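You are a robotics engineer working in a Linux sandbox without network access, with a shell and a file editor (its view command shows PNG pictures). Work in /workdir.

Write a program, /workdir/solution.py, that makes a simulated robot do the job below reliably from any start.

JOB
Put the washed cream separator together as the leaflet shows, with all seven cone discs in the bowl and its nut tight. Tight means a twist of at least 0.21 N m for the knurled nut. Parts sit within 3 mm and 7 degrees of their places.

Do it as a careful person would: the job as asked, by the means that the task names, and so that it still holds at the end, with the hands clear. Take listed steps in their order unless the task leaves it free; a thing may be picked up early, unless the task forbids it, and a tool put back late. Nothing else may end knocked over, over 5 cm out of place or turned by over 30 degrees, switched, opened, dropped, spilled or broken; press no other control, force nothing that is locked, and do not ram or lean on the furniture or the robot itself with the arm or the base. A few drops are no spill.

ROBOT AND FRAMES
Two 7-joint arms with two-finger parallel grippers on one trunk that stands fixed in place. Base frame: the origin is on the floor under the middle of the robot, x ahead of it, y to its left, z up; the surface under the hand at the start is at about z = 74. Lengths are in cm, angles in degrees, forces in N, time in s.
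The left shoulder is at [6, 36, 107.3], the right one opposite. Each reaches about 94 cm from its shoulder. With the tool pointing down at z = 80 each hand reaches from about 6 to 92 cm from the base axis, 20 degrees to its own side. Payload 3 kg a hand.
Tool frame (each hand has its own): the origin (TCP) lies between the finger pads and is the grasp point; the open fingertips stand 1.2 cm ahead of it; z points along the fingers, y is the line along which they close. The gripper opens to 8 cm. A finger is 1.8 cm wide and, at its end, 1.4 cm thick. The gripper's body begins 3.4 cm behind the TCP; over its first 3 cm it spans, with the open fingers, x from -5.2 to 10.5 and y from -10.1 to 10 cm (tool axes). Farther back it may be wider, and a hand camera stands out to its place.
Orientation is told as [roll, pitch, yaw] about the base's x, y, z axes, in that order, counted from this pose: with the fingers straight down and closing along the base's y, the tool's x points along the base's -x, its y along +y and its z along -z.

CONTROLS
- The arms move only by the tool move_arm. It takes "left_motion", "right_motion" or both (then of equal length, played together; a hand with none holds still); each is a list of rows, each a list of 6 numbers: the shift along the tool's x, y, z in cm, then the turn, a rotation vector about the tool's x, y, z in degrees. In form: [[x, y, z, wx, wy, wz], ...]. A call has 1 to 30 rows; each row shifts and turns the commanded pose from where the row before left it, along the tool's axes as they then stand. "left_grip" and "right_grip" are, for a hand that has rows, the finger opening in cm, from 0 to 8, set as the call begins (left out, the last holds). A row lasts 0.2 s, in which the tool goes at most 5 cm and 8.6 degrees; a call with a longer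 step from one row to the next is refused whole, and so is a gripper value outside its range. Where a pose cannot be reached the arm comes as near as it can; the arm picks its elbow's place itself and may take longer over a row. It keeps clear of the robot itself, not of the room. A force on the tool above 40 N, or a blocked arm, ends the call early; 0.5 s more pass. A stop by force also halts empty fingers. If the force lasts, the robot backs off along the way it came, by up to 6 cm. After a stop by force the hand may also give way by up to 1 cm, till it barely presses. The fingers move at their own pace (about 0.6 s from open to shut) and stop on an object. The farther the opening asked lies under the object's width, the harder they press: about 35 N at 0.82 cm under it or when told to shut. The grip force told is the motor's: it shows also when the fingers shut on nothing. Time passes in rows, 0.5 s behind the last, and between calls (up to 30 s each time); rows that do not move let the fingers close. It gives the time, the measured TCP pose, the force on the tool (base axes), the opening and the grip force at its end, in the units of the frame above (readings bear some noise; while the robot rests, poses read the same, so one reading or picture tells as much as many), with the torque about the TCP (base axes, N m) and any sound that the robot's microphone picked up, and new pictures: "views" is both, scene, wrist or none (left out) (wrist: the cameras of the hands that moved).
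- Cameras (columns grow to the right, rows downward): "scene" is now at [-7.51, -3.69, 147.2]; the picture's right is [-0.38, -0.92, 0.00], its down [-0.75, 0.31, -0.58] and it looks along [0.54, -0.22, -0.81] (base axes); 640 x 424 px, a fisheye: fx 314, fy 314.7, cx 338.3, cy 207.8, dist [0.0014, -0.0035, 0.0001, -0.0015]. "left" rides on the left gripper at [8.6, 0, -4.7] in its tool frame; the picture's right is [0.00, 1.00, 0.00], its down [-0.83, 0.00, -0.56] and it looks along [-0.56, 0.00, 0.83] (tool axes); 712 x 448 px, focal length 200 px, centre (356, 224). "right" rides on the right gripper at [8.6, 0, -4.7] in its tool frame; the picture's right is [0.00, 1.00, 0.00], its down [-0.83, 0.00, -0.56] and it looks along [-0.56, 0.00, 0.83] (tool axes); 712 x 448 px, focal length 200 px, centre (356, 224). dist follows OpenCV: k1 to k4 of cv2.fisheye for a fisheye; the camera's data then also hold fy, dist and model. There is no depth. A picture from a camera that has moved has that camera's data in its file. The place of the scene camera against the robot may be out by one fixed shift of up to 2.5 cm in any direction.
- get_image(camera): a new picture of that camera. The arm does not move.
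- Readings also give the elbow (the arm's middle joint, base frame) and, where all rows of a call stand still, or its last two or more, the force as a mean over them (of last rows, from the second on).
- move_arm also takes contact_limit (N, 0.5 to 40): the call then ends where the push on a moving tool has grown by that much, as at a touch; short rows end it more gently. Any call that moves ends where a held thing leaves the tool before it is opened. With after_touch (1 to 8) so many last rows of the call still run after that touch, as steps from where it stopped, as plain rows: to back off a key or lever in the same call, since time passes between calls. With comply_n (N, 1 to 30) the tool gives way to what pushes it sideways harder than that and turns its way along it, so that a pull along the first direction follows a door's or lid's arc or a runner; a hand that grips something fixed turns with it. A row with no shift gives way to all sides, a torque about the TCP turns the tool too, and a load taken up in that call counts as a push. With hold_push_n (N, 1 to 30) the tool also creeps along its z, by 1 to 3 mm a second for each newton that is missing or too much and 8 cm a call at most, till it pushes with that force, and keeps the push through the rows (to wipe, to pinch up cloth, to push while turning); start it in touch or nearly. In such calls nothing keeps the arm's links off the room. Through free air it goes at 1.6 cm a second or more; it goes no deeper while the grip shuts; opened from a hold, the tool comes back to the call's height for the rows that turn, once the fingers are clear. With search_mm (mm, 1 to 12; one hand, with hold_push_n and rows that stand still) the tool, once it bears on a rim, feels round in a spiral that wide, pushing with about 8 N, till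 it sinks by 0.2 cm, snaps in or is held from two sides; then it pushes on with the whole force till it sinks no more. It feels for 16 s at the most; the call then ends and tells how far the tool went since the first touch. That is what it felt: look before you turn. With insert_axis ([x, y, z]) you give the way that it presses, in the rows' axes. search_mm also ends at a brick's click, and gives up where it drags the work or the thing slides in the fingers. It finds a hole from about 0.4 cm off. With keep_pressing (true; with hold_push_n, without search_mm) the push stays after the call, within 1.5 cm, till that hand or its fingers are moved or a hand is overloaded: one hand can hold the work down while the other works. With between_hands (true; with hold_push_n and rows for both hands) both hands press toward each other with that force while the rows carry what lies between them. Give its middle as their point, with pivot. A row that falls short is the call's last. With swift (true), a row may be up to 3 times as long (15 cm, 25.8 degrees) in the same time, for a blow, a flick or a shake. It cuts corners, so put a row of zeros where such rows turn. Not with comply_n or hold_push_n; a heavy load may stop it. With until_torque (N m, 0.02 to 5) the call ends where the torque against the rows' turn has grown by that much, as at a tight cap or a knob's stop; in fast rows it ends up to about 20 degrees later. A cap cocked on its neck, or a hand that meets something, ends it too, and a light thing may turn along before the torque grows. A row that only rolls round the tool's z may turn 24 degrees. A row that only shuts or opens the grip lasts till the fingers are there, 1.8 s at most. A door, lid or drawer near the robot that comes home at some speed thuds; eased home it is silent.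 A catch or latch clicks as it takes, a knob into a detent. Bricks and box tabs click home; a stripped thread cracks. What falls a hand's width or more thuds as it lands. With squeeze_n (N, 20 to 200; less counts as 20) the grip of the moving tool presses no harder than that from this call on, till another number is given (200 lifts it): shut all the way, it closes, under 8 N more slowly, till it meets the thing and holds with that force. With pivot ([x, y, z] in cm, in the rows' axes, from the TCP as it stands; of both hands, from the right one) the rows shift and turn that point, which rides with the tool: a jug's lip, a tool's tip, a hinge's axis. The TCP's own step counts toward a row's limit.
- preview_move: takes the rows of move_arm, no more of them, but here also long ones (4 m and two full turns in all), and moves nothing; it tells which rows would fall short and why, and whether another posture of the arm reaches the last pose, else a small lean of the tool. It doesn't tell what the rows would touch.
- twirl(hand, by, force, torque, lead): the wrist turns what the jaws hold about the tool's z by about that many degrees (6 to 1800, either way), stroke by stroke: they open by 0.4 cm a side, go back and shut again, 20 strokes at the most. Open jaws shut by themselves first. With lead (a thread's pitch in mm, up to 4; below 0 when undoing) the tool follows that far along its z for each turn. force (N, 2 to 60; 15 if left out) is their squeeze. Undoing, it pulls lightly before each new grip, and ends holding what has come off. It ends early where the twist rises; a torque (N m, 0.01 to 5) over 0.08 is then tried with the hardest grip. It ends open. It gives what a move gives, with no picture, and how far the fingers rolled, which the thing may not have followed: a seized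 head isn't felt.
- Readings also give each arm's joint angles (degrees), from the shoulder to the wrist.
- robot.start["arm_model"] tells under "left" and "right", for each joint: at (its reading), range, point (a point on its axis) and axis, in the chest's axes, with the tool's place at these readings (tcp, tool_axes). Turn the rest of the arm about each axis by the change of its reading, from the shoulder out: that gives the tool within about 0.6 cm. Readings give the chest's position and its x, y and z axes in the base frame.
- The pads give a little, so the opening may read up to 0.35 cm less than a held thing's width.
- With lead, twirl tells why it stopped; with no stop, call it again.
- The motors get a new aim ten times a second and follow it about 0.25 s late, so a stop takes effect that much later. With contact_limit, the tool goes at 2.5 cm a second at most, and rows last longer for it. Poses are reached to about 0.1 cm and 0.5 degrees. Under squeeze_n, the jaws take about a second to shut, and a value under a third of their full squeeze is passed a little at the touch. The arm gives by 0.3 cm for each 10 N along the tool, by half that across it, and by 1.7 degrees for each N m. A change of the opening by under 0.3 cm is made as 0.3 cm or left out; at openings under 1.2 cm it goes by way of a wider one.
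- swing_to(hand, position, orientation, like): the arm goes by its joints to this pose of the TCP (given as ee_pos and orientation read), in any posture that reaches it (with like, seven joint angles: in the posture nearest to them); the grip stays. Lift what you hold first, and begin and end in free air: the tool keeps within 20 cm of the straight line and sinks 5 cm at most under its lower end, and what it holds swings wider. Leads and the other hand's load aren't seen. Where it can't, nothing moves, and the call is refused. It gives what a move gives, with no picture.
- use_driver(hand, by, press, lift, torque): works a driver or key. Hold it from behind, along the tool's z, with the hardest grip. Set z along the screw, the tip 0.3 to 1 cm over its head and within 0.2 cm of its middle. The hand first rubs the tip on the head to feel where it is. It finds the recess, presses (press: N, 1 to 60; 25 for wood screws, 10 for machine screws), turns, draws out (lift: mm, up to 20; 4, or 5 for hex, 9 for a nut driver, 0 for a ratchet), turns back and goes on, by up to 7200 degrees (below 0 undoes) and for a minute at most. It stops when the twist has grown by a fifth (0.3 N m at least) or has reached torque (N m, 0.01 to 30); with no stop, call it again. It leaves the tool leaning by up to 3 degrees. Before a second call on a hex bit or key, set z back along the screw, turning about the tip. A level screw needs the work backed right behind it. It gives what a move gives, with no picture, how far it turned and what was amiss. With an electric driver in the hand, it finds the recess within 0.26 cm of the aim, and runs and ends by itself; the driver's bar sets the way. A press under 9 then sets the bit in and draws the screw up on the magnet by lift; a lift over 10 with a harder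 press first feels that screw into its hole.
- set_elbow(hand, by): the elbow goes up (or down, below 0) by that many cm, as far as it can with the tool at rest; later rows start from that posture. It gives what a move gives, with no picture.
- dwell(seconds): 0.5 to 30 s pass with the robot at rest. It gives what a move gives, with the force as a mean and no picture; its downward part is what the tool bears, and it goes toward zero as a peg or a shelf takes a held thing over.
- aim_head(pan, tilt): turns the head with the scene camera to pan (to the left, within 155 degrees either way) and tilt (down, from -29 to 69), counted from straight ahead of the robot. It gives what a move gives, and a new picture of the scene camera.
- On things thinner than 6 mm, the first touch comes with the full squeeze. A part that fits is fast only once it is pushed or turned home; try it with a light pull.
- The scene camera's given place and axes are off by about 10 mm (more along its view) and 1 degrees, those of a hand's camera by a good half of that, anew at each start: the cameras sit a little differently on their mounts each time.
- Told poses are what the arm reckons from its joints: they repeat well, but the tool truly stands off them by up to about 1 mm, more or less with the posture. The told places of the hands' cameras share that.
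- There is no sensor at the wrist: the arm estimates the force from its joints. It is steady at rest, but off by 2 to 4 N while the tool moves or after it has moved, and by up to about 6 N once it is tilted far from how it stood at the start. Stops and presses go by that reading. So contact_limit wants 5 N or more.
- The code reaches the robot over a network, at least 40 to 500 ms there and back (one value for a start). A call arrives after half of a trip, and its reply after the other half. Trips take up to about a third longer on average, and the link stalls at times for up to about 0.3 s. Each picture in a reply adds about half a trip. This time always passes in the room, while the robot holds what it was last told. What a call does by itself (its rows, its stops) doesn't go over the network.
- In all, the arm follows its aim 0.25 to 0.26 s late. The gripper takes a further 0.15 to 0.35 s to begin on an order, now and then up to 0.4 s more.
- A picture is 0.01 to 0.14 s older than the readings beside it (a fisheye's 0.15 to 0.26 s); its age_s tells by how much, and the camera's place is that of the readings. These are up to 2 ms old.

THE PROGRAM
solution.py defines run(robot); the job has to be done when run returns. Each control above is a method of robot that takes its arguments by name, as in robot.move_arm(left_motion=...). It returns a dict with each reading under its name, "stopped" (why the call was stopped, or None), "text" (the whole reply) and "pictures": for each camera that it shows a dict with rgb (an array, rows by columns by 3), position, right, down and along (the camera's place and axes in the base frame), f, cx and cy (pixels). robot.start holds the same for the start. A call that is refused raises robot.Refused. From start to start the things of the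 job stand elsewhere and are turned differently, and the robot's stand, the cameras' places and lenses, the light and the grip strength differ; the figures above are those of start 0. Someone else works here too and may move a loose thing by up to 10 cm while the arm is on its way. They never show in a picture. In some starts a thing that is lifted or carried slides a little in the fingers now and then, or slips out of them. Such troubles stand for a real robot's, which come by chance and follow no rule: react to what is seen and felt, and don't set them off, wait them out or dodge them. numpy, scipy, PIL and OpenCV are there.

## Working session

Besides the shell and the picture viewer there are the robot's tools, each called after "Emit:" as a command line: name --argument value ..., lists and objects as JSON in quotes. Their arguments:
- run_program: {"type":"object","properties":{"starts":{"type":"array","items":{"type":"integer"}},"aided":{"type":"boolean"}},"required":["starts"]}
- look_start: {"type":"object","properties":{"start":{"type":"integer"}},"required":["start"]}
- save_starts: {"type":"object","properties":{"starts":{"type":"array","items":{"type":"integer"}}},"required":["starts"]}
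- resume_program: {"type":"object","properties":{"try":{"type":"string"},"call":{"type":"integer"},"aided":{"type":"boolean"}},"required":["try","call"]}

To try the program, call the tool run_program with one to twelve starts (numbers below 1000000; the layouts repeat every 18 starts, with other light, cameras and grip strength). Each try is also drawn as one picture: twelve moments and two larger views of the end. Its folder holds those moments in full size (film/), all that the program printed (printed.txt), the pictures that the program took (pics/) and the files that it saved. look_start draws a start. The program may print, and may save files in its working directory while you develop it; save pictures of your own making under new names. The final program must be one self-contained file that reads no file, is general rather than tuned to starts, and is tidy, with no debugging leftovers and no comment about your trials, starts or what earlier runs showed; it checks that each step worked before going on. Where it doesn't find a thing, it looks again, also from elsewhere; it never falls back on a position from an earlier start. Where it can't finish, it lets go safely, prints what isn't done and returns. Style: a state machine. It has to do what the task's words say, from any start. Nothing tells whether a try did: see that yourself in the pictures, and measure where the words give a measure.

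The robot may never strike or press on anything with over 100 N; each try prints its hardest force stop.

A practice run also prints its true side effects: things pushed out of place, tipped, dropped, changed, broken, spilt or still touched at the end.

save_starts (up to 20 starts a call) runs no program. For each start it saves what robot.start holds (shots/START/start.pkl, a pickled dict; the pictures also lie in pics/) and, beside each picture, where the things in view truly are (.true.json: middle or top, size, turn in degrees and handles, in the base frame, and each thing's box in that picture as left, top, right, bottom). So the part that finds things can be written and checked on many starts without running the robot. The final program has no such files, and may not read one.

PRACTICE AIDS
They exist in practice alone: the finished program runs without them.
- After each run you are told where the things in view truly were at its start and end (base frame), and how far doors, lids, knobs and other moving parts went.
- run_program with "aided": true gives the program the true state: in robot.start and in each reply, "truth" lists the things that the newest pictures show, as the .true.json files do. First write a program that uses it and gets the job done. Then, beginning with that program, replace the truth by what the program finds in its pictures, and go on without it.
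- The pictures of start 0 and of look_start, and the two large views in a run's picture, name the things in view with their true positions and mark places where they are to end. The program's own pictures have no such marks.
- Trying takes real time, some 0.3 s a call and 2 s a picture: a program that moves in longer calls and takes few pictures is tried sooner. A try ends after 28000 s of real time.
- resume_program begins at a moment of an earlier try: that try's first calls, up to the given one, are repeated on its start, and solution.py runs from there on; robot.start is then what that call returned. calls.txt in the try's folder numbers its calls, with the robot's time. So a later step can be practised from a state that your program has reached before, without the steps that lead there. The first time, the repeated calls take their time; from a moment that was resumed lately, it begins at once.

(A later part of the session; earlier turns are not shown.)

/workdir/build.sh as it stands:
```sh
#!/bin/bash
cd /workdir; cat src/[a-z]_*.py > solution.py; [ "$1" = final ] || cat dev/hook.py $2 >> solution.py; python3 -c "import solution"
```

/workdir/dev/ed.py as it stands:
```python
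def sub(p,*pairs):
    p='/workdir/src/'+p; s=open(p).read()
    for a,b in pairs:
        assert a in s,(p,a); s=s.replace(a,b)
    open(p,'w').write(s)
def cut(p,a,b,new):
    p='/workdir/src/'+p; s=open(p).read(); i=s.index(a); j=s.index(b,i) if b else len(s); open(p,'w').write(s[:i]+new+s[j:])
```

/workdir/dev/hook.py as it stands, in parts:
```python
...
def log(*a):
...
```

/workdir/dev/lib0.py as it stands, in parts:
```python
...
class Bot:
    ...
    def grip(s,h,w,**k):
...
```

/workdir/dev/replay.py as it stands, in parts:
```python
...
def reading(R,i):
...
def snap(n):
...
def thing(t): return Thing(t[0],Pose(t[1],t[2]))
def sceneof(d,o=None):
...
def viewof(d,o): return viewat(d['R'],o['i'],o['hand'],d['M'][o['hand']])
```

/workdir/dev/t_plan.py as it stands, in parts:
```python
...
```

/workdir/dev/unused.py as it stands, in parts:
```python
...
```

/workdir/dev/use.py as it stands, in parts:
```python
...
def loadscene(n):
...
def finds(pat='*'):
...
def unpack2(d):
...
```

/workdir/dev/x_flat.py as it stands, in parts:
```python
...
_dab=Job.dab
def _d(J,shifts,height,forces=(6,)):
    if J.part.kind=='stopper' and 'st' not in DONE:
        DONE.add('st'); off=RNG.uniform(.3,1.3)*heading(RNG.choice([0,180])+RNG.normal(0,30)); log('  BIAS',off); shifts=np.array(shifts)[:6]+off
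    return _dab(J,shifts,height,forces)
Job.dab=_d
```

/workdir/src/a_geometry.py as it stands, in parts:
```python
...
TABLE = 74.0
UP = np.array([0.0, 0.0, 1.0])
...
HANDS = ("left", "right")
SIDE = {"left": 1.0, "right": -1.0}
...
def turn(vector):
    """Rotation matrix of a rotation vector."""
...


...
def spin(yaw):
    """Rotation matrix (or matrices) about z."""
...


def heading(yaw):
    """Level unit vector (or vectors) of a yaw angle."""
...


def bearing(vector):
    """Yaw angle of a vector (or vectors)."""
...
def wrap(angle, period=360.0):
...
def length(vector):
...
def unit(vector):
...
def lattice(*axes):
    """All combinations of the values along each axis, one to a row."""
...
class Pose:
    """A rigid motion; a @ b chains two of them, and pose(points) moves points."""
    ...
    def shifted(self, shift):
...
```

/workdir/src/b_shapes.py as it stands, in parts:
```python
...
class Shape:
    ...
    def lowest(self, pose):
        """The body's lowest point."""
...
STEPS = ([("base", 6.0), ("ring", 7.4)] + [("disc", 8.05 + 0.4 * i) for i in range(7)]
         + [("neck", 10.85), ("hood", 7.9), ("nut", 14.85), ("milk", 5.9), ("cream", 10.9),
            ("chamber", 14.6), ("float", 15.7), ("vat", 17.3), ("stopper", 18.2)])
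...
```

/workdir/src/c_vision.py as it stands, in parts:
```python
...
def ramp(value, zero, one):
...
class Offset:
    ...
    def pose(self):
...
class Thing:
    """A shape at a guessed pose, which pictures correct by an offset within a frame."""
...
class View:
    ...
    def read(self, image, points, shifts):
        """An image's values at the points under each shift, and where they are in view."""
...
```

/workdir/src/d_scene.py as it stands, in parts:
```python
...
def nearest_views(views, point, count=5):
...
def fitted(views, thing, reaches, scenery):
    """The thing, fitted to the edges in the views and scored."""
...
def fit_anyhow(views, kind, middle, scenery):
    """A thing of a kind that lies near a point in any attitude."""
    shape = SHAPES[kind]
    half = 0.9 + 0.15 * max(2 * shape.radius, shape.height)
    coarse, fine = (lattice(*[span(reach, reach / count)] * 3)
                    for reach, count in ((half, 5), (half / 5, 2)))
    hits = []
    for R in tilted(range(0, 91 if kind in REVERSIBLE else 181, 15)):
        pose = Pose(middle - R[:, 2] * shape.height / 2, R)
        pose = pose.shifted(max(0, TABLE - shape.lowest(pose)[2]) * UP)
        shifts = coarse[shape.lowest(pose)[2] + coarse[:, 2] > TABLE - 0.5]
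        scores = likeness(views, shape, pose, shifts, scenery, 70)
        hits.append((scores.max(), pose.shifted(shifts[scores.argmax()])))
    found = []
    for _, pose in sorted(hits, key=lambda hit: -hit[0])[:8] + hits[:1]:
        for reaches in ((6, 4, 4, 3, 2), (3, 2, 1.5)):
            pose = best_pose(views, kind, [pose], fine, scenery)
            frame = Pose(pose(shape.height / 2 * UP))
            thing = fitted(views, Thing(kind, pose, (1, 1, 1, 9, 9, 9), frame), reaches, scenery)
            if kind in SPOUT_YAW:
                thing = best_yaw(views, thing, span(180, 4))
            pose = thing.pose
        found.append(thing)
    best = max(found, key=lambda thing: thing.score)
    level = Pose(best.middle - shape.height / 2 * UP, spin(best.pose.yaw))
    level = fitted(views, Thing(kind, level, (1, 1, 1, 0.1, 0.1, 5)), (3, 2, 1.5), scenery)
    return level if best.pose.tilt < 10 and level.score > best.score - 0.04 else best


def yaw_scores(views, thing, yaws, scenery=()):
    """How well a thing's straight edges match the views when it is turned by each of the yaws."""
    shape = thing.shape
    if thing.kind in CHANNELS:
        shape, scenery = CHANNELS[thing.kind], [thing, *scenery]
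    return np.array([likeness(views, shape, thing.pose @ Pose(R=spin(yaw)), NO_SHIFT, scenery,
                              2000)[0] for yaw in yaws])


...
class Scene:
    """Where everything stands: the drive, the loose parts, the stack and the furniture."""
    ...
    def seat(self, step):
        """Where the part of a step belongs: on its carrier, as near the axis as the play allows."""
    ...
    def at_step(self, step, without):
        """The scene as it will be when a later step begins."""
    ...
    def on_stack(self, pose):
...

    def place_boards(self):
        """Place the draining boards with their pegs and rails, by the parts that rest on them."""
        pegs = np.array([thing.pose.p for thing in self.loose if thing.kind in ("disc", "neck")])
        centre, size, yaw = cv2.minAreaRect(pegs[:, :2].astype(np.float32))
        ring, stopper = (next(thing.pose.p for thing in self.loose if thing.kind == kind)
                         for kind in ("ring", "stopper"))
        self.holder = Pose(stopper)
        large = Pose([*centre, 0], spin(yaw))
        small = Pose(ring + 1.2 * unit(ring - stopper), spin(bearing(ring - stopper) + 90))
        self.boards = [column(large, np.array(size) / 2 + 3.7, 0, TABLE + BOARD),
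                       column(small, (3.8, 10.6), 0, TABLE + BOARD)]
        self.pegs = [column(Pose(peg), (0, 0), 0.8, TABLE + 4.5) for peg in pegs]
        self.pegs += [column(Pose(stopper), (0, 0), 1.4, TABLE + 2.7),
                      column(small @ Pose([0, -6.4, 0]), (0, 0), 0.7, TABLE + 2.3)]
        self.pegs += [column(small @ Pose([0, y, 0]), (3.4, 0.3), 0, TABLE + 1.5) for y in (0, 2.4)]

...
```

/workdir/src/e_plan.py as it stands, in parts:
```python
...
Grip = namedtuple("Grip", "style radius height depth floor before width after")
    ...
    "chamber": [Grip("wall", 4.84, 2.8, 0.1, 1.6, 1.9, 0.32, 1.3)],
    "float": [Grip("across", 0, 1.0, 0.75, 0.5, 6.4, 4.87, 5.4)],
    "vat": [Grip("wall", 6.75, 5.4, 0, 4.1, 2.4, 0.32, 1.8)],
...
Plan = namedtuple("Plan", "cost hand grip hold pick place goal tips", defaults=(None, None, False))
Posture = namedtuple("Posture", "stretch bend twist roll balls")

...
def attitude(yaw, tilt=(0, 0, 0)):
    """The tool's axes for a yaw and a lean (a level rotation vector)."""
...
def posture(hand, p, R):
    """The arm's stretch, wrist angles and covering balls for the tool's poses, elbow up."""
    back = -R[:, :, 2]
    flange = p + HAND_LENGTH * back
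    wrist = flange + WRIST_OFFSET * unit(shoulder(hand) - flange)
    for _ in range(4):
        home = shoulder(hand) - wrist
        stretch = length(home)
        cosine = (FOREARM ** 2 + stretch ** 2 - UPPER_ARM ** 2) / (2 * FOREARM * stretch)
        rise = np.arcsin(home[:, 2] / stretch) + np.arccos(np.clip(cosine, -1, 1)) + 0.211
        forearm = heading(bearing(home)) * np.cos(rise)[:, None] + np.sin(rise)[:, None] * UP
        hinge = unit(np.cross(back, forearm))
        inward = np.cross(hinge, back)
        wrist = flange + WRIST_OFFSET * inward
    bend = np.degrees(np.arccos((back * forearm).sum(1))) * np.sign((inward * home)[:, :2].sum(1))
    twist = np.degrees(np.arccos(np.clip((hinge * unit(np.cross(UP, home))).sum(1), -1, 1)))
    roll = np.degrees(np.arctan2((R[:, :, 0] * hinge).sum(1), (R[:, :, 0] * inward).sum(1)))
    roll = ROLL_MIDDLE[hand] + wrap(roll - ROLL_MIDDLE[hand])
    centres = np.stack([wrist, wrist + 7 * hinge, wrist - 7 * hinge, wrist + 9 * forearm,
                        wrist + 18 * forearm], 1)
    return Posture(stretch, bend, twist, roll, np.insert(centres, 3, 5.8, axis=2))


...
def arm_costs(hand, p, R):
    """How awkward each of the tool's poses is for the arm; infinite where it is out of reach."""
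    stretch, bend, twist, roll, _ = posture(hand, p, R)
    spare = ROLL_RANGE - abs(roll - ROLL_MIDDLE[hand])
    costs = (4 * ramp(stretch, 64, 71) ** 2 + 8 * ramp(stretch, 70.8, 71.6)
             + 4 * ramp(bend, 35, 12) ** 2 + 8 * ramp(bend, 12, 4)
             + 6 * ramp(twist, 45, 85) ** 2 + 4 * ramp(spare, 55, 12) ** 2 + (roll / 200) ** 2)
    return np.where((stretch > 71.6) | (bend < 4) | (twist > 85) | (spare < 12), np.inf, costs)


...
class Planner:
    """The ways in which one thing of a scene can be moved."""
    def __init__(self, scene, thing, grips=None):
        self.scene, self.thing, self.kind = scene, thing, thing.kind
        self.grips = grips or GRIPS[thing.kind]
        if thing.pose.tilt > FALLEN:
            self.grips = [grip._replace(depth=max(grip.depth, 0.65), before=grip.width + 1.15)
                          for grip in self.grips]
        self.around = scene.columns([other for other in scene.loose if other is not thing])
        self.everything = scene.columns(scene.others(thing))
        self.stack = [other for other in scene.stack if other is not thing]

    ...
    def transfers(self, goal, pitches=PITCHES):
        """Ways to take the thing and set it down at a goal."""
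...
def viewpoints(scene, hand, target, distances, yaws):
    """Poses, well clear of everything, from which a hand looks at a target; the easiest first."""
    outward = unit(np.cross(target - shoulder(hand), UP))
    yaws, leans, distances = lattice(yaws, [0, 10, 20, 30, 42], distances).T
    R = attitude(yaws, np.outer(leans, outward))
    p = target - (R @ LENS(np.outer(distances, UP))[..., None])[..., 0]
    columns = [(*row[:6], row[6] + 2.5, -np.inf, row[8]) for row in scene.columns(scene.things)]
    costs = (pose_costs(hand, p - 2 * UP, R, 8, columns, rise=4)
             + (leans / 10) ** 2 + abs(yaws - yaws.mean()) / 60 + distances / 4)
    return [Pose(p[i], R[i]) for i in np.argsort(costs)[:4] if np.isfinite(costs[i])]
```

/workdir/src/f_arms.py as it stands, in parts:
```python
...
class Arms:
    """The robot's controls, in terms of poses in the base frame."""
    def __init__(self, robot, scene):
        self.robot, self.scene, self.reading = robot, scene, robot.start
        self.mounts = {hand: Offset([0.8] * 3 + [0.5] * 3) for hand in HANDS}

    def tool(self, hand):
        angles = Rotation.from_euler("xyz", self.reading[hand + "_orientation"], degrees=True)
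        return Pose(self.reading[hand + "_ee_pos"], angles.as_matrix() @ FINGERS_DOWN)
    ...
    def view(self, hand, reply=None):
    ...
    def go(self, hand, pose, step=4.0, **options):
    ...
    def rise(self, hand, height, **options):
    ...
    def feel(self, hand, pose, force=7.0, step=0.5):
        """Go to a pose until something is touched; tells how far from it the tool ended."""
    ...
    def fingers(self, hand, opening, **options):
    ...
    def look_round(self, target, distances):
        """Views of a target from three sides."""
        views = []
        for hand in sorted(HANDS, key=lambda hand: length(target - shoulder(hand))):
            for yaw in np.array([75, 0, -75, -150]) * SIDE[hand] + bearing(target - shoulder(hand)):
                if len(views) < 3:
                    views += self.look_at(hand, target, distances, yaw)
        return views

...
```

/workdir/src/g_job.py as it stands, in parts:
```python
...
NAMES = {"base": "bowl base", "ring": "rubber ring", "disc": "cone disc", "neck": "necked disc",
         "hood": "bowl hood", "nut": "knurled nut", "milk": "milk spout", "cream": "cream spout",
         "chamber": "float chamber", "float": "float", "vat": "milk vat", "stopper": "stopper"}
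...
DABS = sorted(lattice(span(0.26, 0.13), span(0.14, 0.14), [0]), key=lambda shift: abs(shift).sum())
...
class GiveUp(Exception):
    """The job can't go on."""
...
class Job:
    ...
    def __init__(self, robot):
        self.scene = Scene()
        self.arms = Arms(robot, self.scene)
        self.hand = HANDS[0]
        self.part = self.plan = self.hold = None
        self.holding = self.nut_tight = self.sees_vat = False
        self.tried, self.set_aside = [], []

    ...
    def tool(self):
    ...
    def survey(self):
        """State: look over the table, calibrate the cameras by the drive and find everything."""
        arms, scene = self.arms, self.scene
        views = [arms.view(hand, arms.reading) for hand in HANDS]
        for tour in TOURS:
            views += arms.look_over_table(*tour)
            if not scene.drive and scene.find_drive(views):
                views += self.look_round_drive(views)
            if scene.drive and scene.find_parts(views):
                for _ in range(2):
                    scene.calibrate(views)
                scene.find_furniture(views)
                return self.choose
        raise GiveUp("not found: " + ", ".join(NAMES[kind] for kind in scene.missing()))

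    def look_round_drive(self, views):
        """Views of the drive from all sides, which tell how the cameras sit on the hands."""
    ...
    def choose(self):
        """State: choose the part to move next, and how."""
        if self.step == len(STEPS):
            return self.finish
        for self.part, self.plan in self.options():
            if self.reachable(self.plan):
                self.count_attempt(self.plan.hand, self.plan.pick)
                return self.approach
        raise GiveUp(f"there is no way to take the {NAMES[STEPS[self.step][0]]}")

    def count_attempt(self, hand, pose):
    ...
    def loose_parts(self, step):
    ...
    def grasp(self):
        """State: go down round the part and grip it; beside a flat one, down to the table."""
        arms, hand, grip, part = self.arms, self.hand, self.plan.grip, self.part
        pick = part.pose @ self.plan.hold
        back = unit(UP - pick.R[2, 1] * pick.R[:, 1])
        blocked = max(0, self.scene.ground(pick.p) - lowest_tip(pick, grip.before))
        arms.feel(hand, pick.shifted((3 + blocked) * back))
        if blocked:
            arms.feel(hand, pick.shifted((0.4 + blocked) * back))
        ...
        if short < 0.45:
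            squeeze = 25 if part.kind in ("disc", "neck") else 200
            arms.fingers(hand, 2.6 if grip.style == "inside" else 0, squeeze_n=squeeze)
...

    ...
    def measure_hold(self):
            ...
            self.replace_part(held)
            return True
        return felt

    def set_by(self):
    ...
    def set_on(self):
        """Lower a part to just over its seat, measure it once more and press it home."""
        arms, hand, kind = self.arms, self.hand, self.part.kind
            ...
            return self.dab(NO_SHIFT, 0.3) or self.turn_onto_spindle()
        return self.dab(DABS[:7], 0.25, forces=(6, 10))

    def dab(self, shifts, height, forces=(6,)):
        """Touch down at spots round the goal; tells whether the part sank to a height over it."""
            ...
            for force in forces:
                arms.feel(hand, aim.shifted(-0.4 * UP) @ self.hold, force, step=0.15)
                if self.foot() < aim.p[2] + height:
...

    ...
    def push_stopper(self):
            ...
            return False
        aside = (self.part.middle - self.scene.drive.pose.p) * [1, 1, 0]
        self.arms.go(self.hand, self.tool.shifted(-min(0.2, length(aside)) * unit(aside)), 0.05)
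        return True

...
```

View /workdir/pics/m.png

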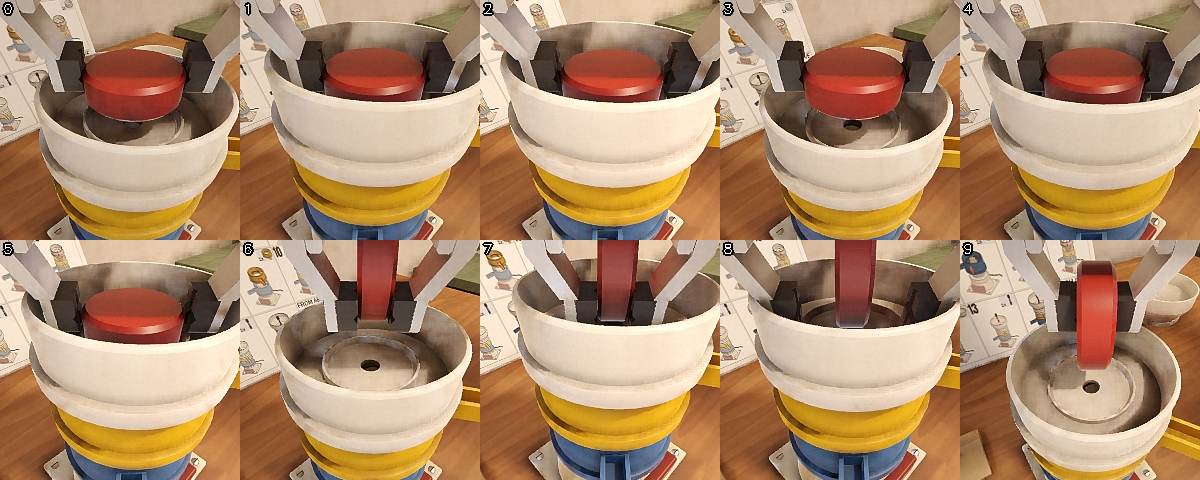

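```bash
cd /workdir && cat > dev/x_float3.py <<'E'

def run(robot):
    A=Arms(robot,Scene()); h='left'; rng=np.random.default_rng(2)
    def tr():
        T={t['name']:t for t in robot.get_image(camera=h)['truth']}; f,c=T['float'],T['float chamber']
        return np.array(f['centre']),np.array(c['centre']),f['tilt'],c['yaw']
    A.fingers(h,0,squeeze_n=20)
    for n in range(36):
        size=(0,.12,.24)[n%3]; press=n%6>2; a=rng.uniform(0,360)
        f,c,t0,y0=tr(); d=(c-f)*[1,1,0]+size*heading(a)
        if t0>30: print('flipped'); break
        A.feel(h,A.tool(h).shifted(d+(91.3-f[2])*UP)); aim=A.tool(h)
        A.feel(h,aim.shifted((-1.2 if press else -.6)*UP),6,step=.15); s=bool(A.reading['stopped'])
        f1,c1,t1,y1=tr(); A.fingers(h,5.6); f2,c2,t2,y2=tr()
        print(size,'P' if press else 'D',int(s),(10*(f1-c1)).round().astype(int),t1,y1-y0,'->',(10*(f2-c2)).round().astype(int),t2,y2-y1)
        A.rise(h,2.5,grip=5.6); yaw=-45
        if length((f2-c2)[:2])>.35: yaw=wrap(bearing(f2-c2)+45,180)-45
        pick=Pose(f2+.95*UP,attitude(yaw)); A.go(h,pick.shifted(2.5*UP)); short=A.feel(h,pick); w=A.fingers(h,0,squeeze_n=20)
        if yaw!=-45: print('   regrip',round(short,2),w)
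        A.rise(h,2)
E
./build.sh dev dev/x_float3.py
```

```text
(no output)
```

Emit:
resume_program --try "030_start86" --call 343 --aided true

```text
start 86: the program ran to its end; ended at 1233 s after 397 calls; force stops 0; side effects: separator float is still touched; picture: runs/034_start86/film.png
truly, at the start (base frame, cm): bowl base middle [78.0, 28.1, 78.6], turned -117.0 degrees; rubber ring middle [64.0, 10.7, 76.1], turned -90.0 degrees; cone disc middle [54.6, 19.9, 77.0], turned -96.0 degrees; cone disc middle [53.8, 12.7, 77.0], turned -96.0 degrees; cone disc middle [53.0, 5.6, 77.0], turned -96.0 degrees; cone disc middle [52.2, -1.6, 77.0], turned -96.0 degrees; cone disc middle [47.0, 20.7, 77.0], turned -96.0 degrees; cone disc middle [46.2, 13.6, 77.0], turned -96.0 degrees; cone disc middle [45.5, 6.4, 77.0], turned -96.0 degrees; necked disc middle [44.7, -0.8, 77.4], turned -96.0 degrees; bowl hood middle [72.9, 12.4, 77.0], turned 87.0 degrees; milk spout middle [68.2, -24.5, 76.8], turned 6.0 degrees; cream spout middle [45.8, -24.4, 76.2], turned 2.0 degrees; float chamber middle [42.8, -42.7, 75.7], turned 89.0 degrees; float middle [44.5, -13.8, 74.8], turned 163.0 degrees; milk vat middle [77.8, -44.3, 77.1], turned -80.0 degrees
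truly, at the end (base frame, cm): milk spout middle [54.2, -10.3, 82.7], turned 137.0 degrees; cream spout middle [54.5, -13.7, 87.1], turned -133.0 degrees; float chamber middle [56.2, -11.7, 90.3], turned 92.0 degrees; float middle [56.1, -11.6, 92.5], turned 100.0 degrees; milk vat middle [77.8, -44.3, 77.1], turned -80.0 degrees; vat stopper middle [64.0, 17.5, 78.9], turned -90.0 degrees; draining board middle [49.6, 9.6, 76.2], turned -96.0 degrees; small draining board middle [64.1, 9.5, 75.3], turned -90.0 degrees; separator leaflet middle [90.1, -11.0, 87.3], turned -91.0 degrees
0 D 0 [-1  0  4] 1 0.0 -> [0 1 2] 0 0.0
0.12 D 0 [0 2 3] 0 0.0 -> [0 2 2] 0 0.0
0.24 D 1 [ 1 -3  9] 1 0.0 -> [0 1 2] 0 0.0
0 P 1 [ 0 -1  2] 0 0.0 -> [ 0 -1  2] 0 0.0
0.12 P 1 [-1 -1  2] 0 0.0 -> [ 0 -2  2] 0 0.0
0.24 P 1 [ 0 -2  2] 0 0.0 -> [ 0 -1  2] 0 -1.0
0 D 0 [1 1 5] 0 0.0 -> [1 1 2] 0 0.0
0.12 D 0 [2 0 3] 0 0.0 -> [2 0 2] 0 0.0
0.24 D 0 [-1  2  4] 0 0.0 -> [-1  2  2] 0 0.0
0 P 1 [1 1 2] 0 0.0 -> [1 1 2] 0 0.0
0.12 P 1 [-1  0  2] 0 0.0 -> [-1  0  2] 0 0.0
0.24 P 1 [1 1 2] 0 0.0 -> [1 1 2] 0 0.0
0 D 0 [0 0 4] 0 0.0 -> [0 0 2] 0 0.0
0.12 D 0 [ 0 -1  4] 0 0.0 -> [1 0 2] 0 0.0
0.24 D 0 [-1  1  4] 0 0.0 -> [-1  2  2] 0 0.0
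0 P 1 [1 0 2] 0 0.0 -> [1 0 2] 0 0.0
0.12 P 1 [1 0 2] 0 0.0 -> [2 0 2] 0 0.0
0.24 P 1 [-1 -1  2] 0 -1.0 -> [-1 -2  2] 0 0.0
0 D 0 [1 0 4] 0 0.0 -> [1 0 2] 0 0.0
0.12 D 0 [2 2 4] 0 0.0 -> [1 2 2] 0 0.0
0.24 D 0 [-1  2  3] 0 0.0 -> [-1  2  2] 0 0.0
0 P 1 [1 0 2] 0 0.0 -> [1 1 2] 0 0.0
0.12 P 1 [ 1 -1  2] 0 0.0 -> [ 1 -1  2] 0 0.0
0.24 P 1 [ 1 -2  2] 0 0.0 -> [ 1 -2  2] 0 0.0
0 D 0 [0 0 4] 0 0.0 -> [0 0 2] 0 0.0
0.12 D 0 [1 0 4] 0 0.0 -> [1 0 2] 0 0.0
0.24 D 0 [-2  1  4] 0 0.0 -> [-2  1  2] 0 0.0
0 P 1 [1 1 2] 0 0.0 -> [1 1 2] 0 0.0
0.12 P 1 [1 1 5] 7 0.0 -> [ 5 -2  4] 6 -4.0
   regrip 0.07 4.89
0.24 P 1 [2 2 4] 4 0.0 -> [2 1 2] 0 0.0
0 D 0 [0 0 4] 0 0.0 -> [0 1 2] 0 0.0
0.12 D 0 [ 1 -2  4] 0 0.0 -> [ 1 -1  2] 0 0.0
0.24 D 0 [-1 -2  4] 0 0.0 -> [-1 -2  2] 0 0.0
0 P 1 [1 0 2] 0 0.0 -> [1 0 2] 0 0.0
0.12 P 1 [ 1 -1  2] 0 0.0 -> [ 1 -1  2] 0 0.0
0.24 P 1 [-1  1  2] 0 0.0 -> [-1  1  2] 0 0.0
```

```bash
cd /workdir && export OMP_NUM_THREADS=1 && cat dev/grab2.py | head -30; python3 - <<'E'
exec(open('/workdir/dev/use.py').read())
import collections
F=list(finds()); print(len(F),F[0].keys(),collections.Counter(f.get('kind') for f in F))
E
grep -h "anyhow" runs/02[2-9]_*/log.txt runs/030*/log.txt | grep truetilt | awk '{for(i=1;i<=NF;i++){if($i=="tilt")t=$(i+1); if($i=="truetilt")tt=$(i+1)}; d=t-tt; if(d<0)d=-d; if(d>12 && !(($3=="ring"||$3=="nut"||$3=="float") && (t+tt>168 && t+tt<192))) print}' | cut -c1-170 | head -20;  grep -h "anyhow" runs/02[2-9]_*/log.txt | grep -c truetilt
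```

```text
# replay a run; store inputs of strays / fit_anyhow and scenes at GiveUp -> dev/finds/RUN.pkl
import sys; exec(open('/workdir/dev/replay.py').read())
name=sys.argv[1]; R=loadrun(name); os.makedirs('/tmp/rr'+name,exist_ok=True); os.makedirs('/workdir/dev/finds',exist_ok=True); os.chdir('/tmp/rr'+name)
if len(sys.argv)>2: R=R[:int(sys.argv[2])]
G={'__name__':'old'}; exec(open(f'/workdir/runs/{name}/solution.py').read(),G); OUT=[]
V=G['View']; init=V.__init__
def i2(s,p,m,o): init(s,p,m,o); s.pic={k:v for k,v in p.items() if k!='rgb'}
V.__init__=i2
T=lambda t:(t.kind,t.pose.p,t.pose.R)
def rec(n,views,kind,**k):
    S=G['DEV']['job'].scene; c=len(G['REC'])-1; tr={}
    for x in R[max(0,c-9):c+1]:
        if not isinstance(x[2],str) and x[2]['pictures']:
            for y in x[2].get('truth',[]):
                if KN.get(y['name'])==kind: tr[tuple(y['centre'])]=y['tilt']
    tr=[(np.array(p),t) for p,t in tr.items() if not any(o.kind==kind and length(o.middle-p)<.8 for o in S.things)]
    OUT.append(dict(run=name,call=c,name=n,kind=kind,views=[(v.pic,v.mount.value.copy(),v.drift.value.copy(),v.opening) for v in views],drive=T(S.drive),loose=[T(x) for x in S.loose],stack=[T(x) for x in S.stack],truth=tr,fixed=(S.boards,S.pegs,S.furniture),holder=S.holder.p,**k))
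st=G['Scene'].strays
def s2(S,views,kind): m=st(S,views,kind); rec('strays',views,kind,out=m); return m
G['Scene'].strays=s2; fa=G['fit_anyhow']
def f2(views,kind,middle,sc): t=fa(views,kind,middle,sc); rec('anyhow',views,kind,middle=middle,out=T(t),score=t.score); return t
G['fit_anyhow']=f2; G['run'](Fake(R)); pickle.dump(OUT,open(f'/workdir/dev/finds/{name}.pkl','wb')); print(name,len(OUT))
145 dict_keys(['run', 'call', 'name', 'kind', 'views', 'drive', 'loose', 'stack', 'truth', 'fixed', 'holder', 'out']) Counter({'disc': 62, 'base': 26, 'hood': 16, 'stopper': 8, 'milk': 6, 'ring': 5, 'cream': 4, 'chamber': 4, 'float': 4, 'vat': 4, 'neck': 4, 'nut': 2})
  #62 anyhow base 3 at [69.82 -6.55 95.64] -> [68.8  -9.52 93.1 ] tilt 125 score 0.12 err [-19.9    7.98  17.  ] truetilt 108
  #71 anyhow base 3 at [ 87.94 -13.75  77.46] -> [ 88.56 -16.34  75.32] tilt 123 score 0.45 err [-0.14  1.16 -0.78] truetilt 108
  #64 anyhow base 3 at [56.18 -2.   91.48] -> [53.86 -2.07 88.57] tilt 122 score 0.24 err [15.86  2.93 12.47] truetilt 108
  #74 anyhow base 3 at [75.84  9.18 78.49] -> [78.54 11.25 79.65] tilt 60 score 0.21 err [40.54 16.25  3.55] truetilt 108
  #84 anyhow base 3 at [77.52 -7.28 78.6 ] -> [80.75 -9.27 80.16] tilt 57 score 0.24 err [42.75 -4.27  4.06] truetilt 108
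  #94 anyhow base 3 at [32.83 17.19 77.46] -> [34.81 17.64 80.24] tilt 167 score 0.09 err [-3.19 22.64  4.14] truetilt 108
  #113 anyhow base 3 at [33.07 40.46 77.71] -> [34.66 38.83 75.86] tilt 91 score 0.10 err [-3.34 43.83 -0.24] truetilt 108
  #122 anyhow base 3 at [76.67 11.21 78.46] -> [78.73 11.22 79.58] tilt 62 score 0.20 err [40.73 16.22  3.48] truetilt 108
  #132 anyhow base 3 at [78.46 -6.03 78.62] -> [80.39 -4.11 79.79] tilt 60 score 0.20 err [42.39  0.89  3.69] truetilt 108
  #142 anyhow base 3 at [32.76 25.8  77.31] -> [33.04 23.8  79.25] tilt 136 score 0.11 err [-4.96 28.8   3.15] truetilt 108
  #155 anyhow base 2 at [63.05 60.11 78.81] -> [61.44 61.16 73.78] tilt 122 score 0.12 err [23.44 66.16 -2.32] truetilt 108
  #164 anyhow base 3 at [77.15  2.62 78.53] -> [75.99  3.7  80.84] tilt 151 score 0.20 err [37.99  8.7   4.74] truetilt 108
  #174 anyhow base 3 at [ 78.89 -12.12  78.44] -> [81.2  -9.78 79.62] tilt 60 score 0.22 err [43.2  -4.78  3.52] truetilt 108
  #187 anyhow base 3 at [33.02 28.38 77.28] -> [30.85 30.71 78.34] tilt 163 score 0.07 err [-7.15 35.71  2.24] truetilt 108
  #202 anyhow base 3 at [78.11 -8.1  78.54] -> [79.02 -9.97 81.11] tilt 150 score 0.22 err [41.02 -4.97  5.01] truetilt 108
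  #212 anyhow base 3 at [76.27 11.16 78.42] -> [78.61 11.28 79.7 ] tilt 61 score 0.20 err [40.61 16.28  3.6 ] truetilt 108
  #222 anyhow base 3 at [54.15 62.52 78.37] -> [54.97 64.25 80.56] tilt 55 score 0.08 err [16.97 69.25  4.46] truetilt 108
  #232 anyhow base 3 at [32.69 47.29 77.61] -> [30.53 48.25 80.36] tilt 134 score 0.06 err [-7.47 53.25  4.26] truetilt 108
  #240 anyhow disc 1 at [29.44 37.96 77.31] -> [29.38 36.98 78.24] tilt 61 score 0.57 err [-9.12  7.68  1.24] truetilt 0
  #344 anyhow disc 2 at [28.33 56.25 77.43] -> [27.6  53.88 77.37] tilt 89 score 0.36 err [-10.9   24.58   0.37] truetilt 0
237
```

```bash
cd /workdir && export OMP_NUM_THREADS=1 && cat > /tmp/e.py <<'E'
exec(open('/workdir/dev/ed.py').read())
cut('d_scene.py','    best = max(found, key=lambda thing: thing.score)\n','\n\ndef yaw_scores','''    upright = max(found, key=lambda thing: thing.score - (thing.pose.tilt > 10))
    level = Pose(upright.middle - shape.height / 2 * UP, spin(upright.pose.yaw))
    level = fitted(views, Thing(kind, level, (1, 1, 1, 0.1, 0.1, 5)), (3, 2, 1.5), scenery)
    return max(found + [level], key=lambda thing: belief(views, thing) + 0.04 * (thing is level))


def belief(views, thing):
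    """A fit's score; more if it accounts for many edges, less if it is sunk into the table."""
    edges = sum(len(view.edges(thing.shape, thing.pose)[0]) for view in views)
    sunk = max(0, TABLE - 0.2 - thing.shape.lowest(thing.pose)[2])
    return thing.score + 0.12 * np.log(1 + edges) - 0.15 * sunk
''')
sub('e_plan.py',('"stretch bend twist roll balls"','"stretch gap bend twist roll balls"'),
('''    """The arm's stretch, wrist angles and covering balls for the tool's poses, elbow up."""
''','''    """The arm for each of the tool's poses, with the elbow up.

    Gives the wrist's distance from the shoulder and the level part of it, the wrist's three
    angles, and balls that cover the wrist and the forearm.
    """
'''),
('''    return Posture(stretch, bend, twist, roll, np.insert(centres, 3, 5.8, axis=2))
''','''    balls = np.insert(centres, 3, 5.8, axis=2)
    return Posture(stretch, length(home[:, :2]), bend, twist, roll, balls)
'''),
('stretch, bend, twist, roll, _ = posture','stretch, gap, bend, twist, roll, _ = posture'),
('+ 4 * ramp(bend, 35, 12) ** 2 + 8 * ramp(bend, 12, 4)\n','+ 4 * ramp(gap, 20, 17) ** 2 + 4 * ramp(bend, 35, 12) ** 2 + 8 * ramp(bend, 12, 4)\n'),
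('''    return np.where((stretch > 71.6) | (bend < 4) | (twist > 85) | (spare < 12), np.inf, costs)
''','''    barred = (stretch > 71.6) | (gap < 17.3) | (bend < 4) | (twist > 85) | (spare < 12)
    return np.where(barred, np.inf, costs)
'''),
('lattice(yaws, [0, 10, 20, 30, 42], distances)','lattice(yaws, [-30, -20, -10, 0, 10, 20, 30, 42], distances)'),
('''                          for grip in self.grips]
''','''                          for grip in self.grips]
        elif scene.on_stack(thing.pose):
            self.grips = [grip._replace(before=min(grip.before, grip.after)) for grip in self.grips]
'''),
('''[Grip("across", 0, 1.0, 0.75, 0.5, 6.4, 4.87, 5.4)],''','''[Grip("across", 0, 1.0, 0.75, 0.5, 6.4, 4.87, 5.4),
              Grip("across", 0.5, 1.1, 0.85, 0.7, 6.4, 4.87, 5.4)],'''))
sub('f_arms.py',('''        """Views of a target from three sides."""
        views = []
''','''        """Views of a target from three sides, which are not those of the time before."""
        views, yaws = [], np.array([75, 0, -75, -150]) + next(self.side_steps)
'''),('for yaw in np.array([75, 0, -75, -150]) * SIDE[hand]','for yaw in yaws * SIDE[hand]'),
('''for hand in HANDS}

    def tool''','''for hand in HANDS}
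        self.side_steps = itertools.cycle((-20, 0, 20))

    def tool'''))
sub('g_job.py',('''        raise GiveUp(f"there is no way to take the {NAMES[STEPS[self.step][0]]}")
''','''        self.part = self.loose_parts(self.step)[0]
        if self.step in self.looked_again:
            raise GiveUp(f"there is no way to take the {NAMES[self.part.kind]}")
        self.looked_again.append(self.step)
        return self.find
'''),('self.tried, self.set_aside = [], []','self.tried, self.set_aside, self.looked_again = [], [], []'),
('in ("disc", "neck") else 200','in ("disc", "neck", "float") else 200'),
('''        return self.dab(DABS[:7], 0.25, forces=(6, 10))

    def dab(self, shifts, height, forces=(6,)):''','''        if kind == "float":
            return self.dab(DABS[:7], 0.3, depth=-0.12)
        return self.dab(DABS[:7], 0.25, forces=(6, 10))

    def dab(self, shifts, height, forces=(6,), depth=0.4):'''),
('arms.feel(hand, aim.shifted(-0.4 * UP) @ self.hold, force','arms.feel(hand, aim.shifted(-depth * UP) @ self.hold, force'),
('measure it once more and press it home.','measure it once more and set it home.'),
('''        aside = (self.part.middle - self.scene.drive.pose.p) * [1, 1, 0]
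        self.arms.go(self.hand, self.tool.shifted(-min(0.2, length(aside)) * unit(aside)), 0.05)
''','''        for _ in range(2):
            aside = (self.scene.stack[-1].pose.p - self.scene.drive.pose.p) * [1, 1, 0]
            if length(aside) > 0.12:
                start = self.tool
                self.arms.go(self.hand, start.shifted(-0.12 * unit(aside)), step=0.05)
                self.scene.shift_top((self.tool.p - start.p) * [1, 1, 0])
'''))
sub('d_scene.py',('''    def place_boards(self):''','''    def shift_top(self, shift):
        top = self.stack[-1]
        self.stack[-1] = Thing(top.kind, top.pose.shifted(shift))

    def place_boards(self):'''))
E
python3 /tmp/e.py; awk 'length>100' src/*.py; cat > /tmp/any.py <<'E'
exec(open('/workdir/dev/replay.py').read())
part=int(sys.argv[1]); _b=belief; C=[]
def belief(views,t): x=_b(views,t); C.append((t,x)); return x
if part==0:
    d=snap('030_start82'); O=[o for o in d['views'] if o['i']>267]; m=np.array([31.55,-40.83,75.74]); t=fit_anyhow(nearest_views([viewof(d,o) for o in O],m,3),'chamber',m,sceneof(d,O[-1]).things)
    print([(round(c.pose.tilt),round(c.score,2).item(),round(b,2).item()) for c,b in C],t.pose.tilt)
n=0
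for f in [f for f in finds() if f['name']=='anyhow' and f['score']>.37 and len(f['views'])>1][part::2]:
    V,S=unpack2(f); C.clear(); t=fit_anyhow(V,f['kind'],f['middle'],S.things); old=max(C[:-1],key=lambda c:c[0].score)[0]; n+=1
    tr=min(f['truth'],key=lambda x:length(x[0]-t.middle)) if f['truth'] else None
    if abs(old.pose.tilt-t.pose.tilt)>4 or (tr and abs(tr[1]-t.pose.tilt)>6): print(f['run'],f['call'],f['kind'],'old',round(old.pose.tilt),round(old.score,2),'new',round(t.pose.tilt),round(t.score,2),'true',tr and (tr[1],tr[0]-t.middle))
print(n)
E
(python3 /tmp/any.py 0 & python3 /tmp/any.py 1; wait)
```

```text
[(0, 0.72, 1.55), (167, 0.72, 1.17), (5, 0.69, 1.5), (6, 0.69, 1.49), (11, 0.63, 1.37), (164, 0.53, 1.13), (6, 0.67, 1.46), (5, 0.68, 1.49), (0, 0.72, 1.55), (0, 0.72, 1.55)] 0.02668339898227401
022_start0 71 base old 123 0.45 new 106 0.32 true (108, array([-0.41, -1.22, -0.33]))
20
20
```

```bash
cd /workdir && export OMP_NUM_THREADS=1 && cat > /tmp/e.py <<'E'
exec(open('/workdir/dev/ed.py').read())
cut('d_scene.py','    def shift_top','    def place_boards','')
cut('g_job.py','''        for _ in range(2):
            aside =''','''        return True

    def turn_onto''','''        vat = self.scene.stack[-1].pose
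        aside = (vat.p - self.scene.drive.pose.p) * [1, 1, 0]
        if length(aside) > 0.12:
            shift = -min(0.2, length(aside) - 0.03) * unit(aside)
            self.arms.go(self.hand, self.tool.shifted(shift), step=0.05)
            self.scene.stack[-1] = Thing("vat", vat.shifted(shift))
''')
E
python3 /tmp/e.py; cat > /tmp/fl.py <<'E'
exec(open('/workdir/dev/use.py').read())
for n in (0,4,14,11):
    o=''
    for off,dz,tl in ((.25,0,0),(.5,.2,6),(.8,.3,7),(.8,.3,0),(1.2,.35,7),(1.6,.4,8)):
        o+=f' | {off}:'
        for a in (0,60,130,200,290):
            S=loadscene(n).at_step(15,None); S.loose=[t for t in S.loose if t.kind!='float']; t=Thing('float',Pose(S.seat(15).p+off*heading(a)+dz*UP,turn(-tl*heading(a+90)))); S.loose.append(t)
            P=Planner(S,t).transfers(S.seat(15)); o+=f' {P[0].cost:.0f}'+'*'*(P[0].grip.radius>0) if P else ' -'
    print(n,o,flush=True)
E
(python3 /tmp/fl.py; python3 dev/t_plan.py 0 1 2 3 4 5 6 > /tmp/qa.txt) & python3 dev/t_plan.py 7 8 9 10 11 12 13 14 15 16 17 > /tmp/qb.txt; wait; diff <(cat /tmp/pa.txt /tmp/pb.txt | sed 's/ *[0-9]*$//') <(cat /tmp/qa.txt /tmp/qb.txt | sed 's/ *[0-9]*$//')
```

```text
0  | 0.25: 0 0 0 0 0 | 0.5: 0 0 0 0 0 | 0.8: 0 0 0 0 0 | 0.8: 0 0 1 0 0 | 1.2: 2 2 4* 6* 4* | 1.6: 3* 3* 5* 9* 5*
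4  | 0.25: 0 0 0 0 0 | 0.5: 0 0 0 0 0 | 0.8: 0 0 0 0 0 | 0.8: 0 0 1 0 0 | 1.2: 2 2 4* 4 4 | 1.6: 3* 3* 5* 9* 7*
14  | 0.25: 0 0 0 0 0 | 0.5: 0 0 0 0 0 | 0.8: 0 0 0 0 0 | 0.8: 0 0 1 0 0 | 1.2: 3 3 4* 4 4 | 1.6: 3* 3* 5* 7* 6*
11  | 0.25: 0 0 0 0 0 | 0.5: 0 0 0 0 0 | 0.8: 0 0 0 0 0 | 0.8: 0 0 0 0 0 | 1.2: 2 2 4* 4* 3* | 1.6: 3* 3* 5* 6* 5*
```

```bash
cd /workdir && python3 dev/unused.py; awk 'length>100' src/*.py; sed -i 's/def _d(J,shifts,height,forces=(6,)):/def _d(J,shifts,height,**k):/; s/return _dab(J,shifts,height,forces)/return _dab(J,shifts,height,**k)/' dev/x_flat.py; ./build.sh; cp -r src dev/old/src035
```

```text
unused ['_', '__call__', '__init__', '__matmul__']
undefined []
```

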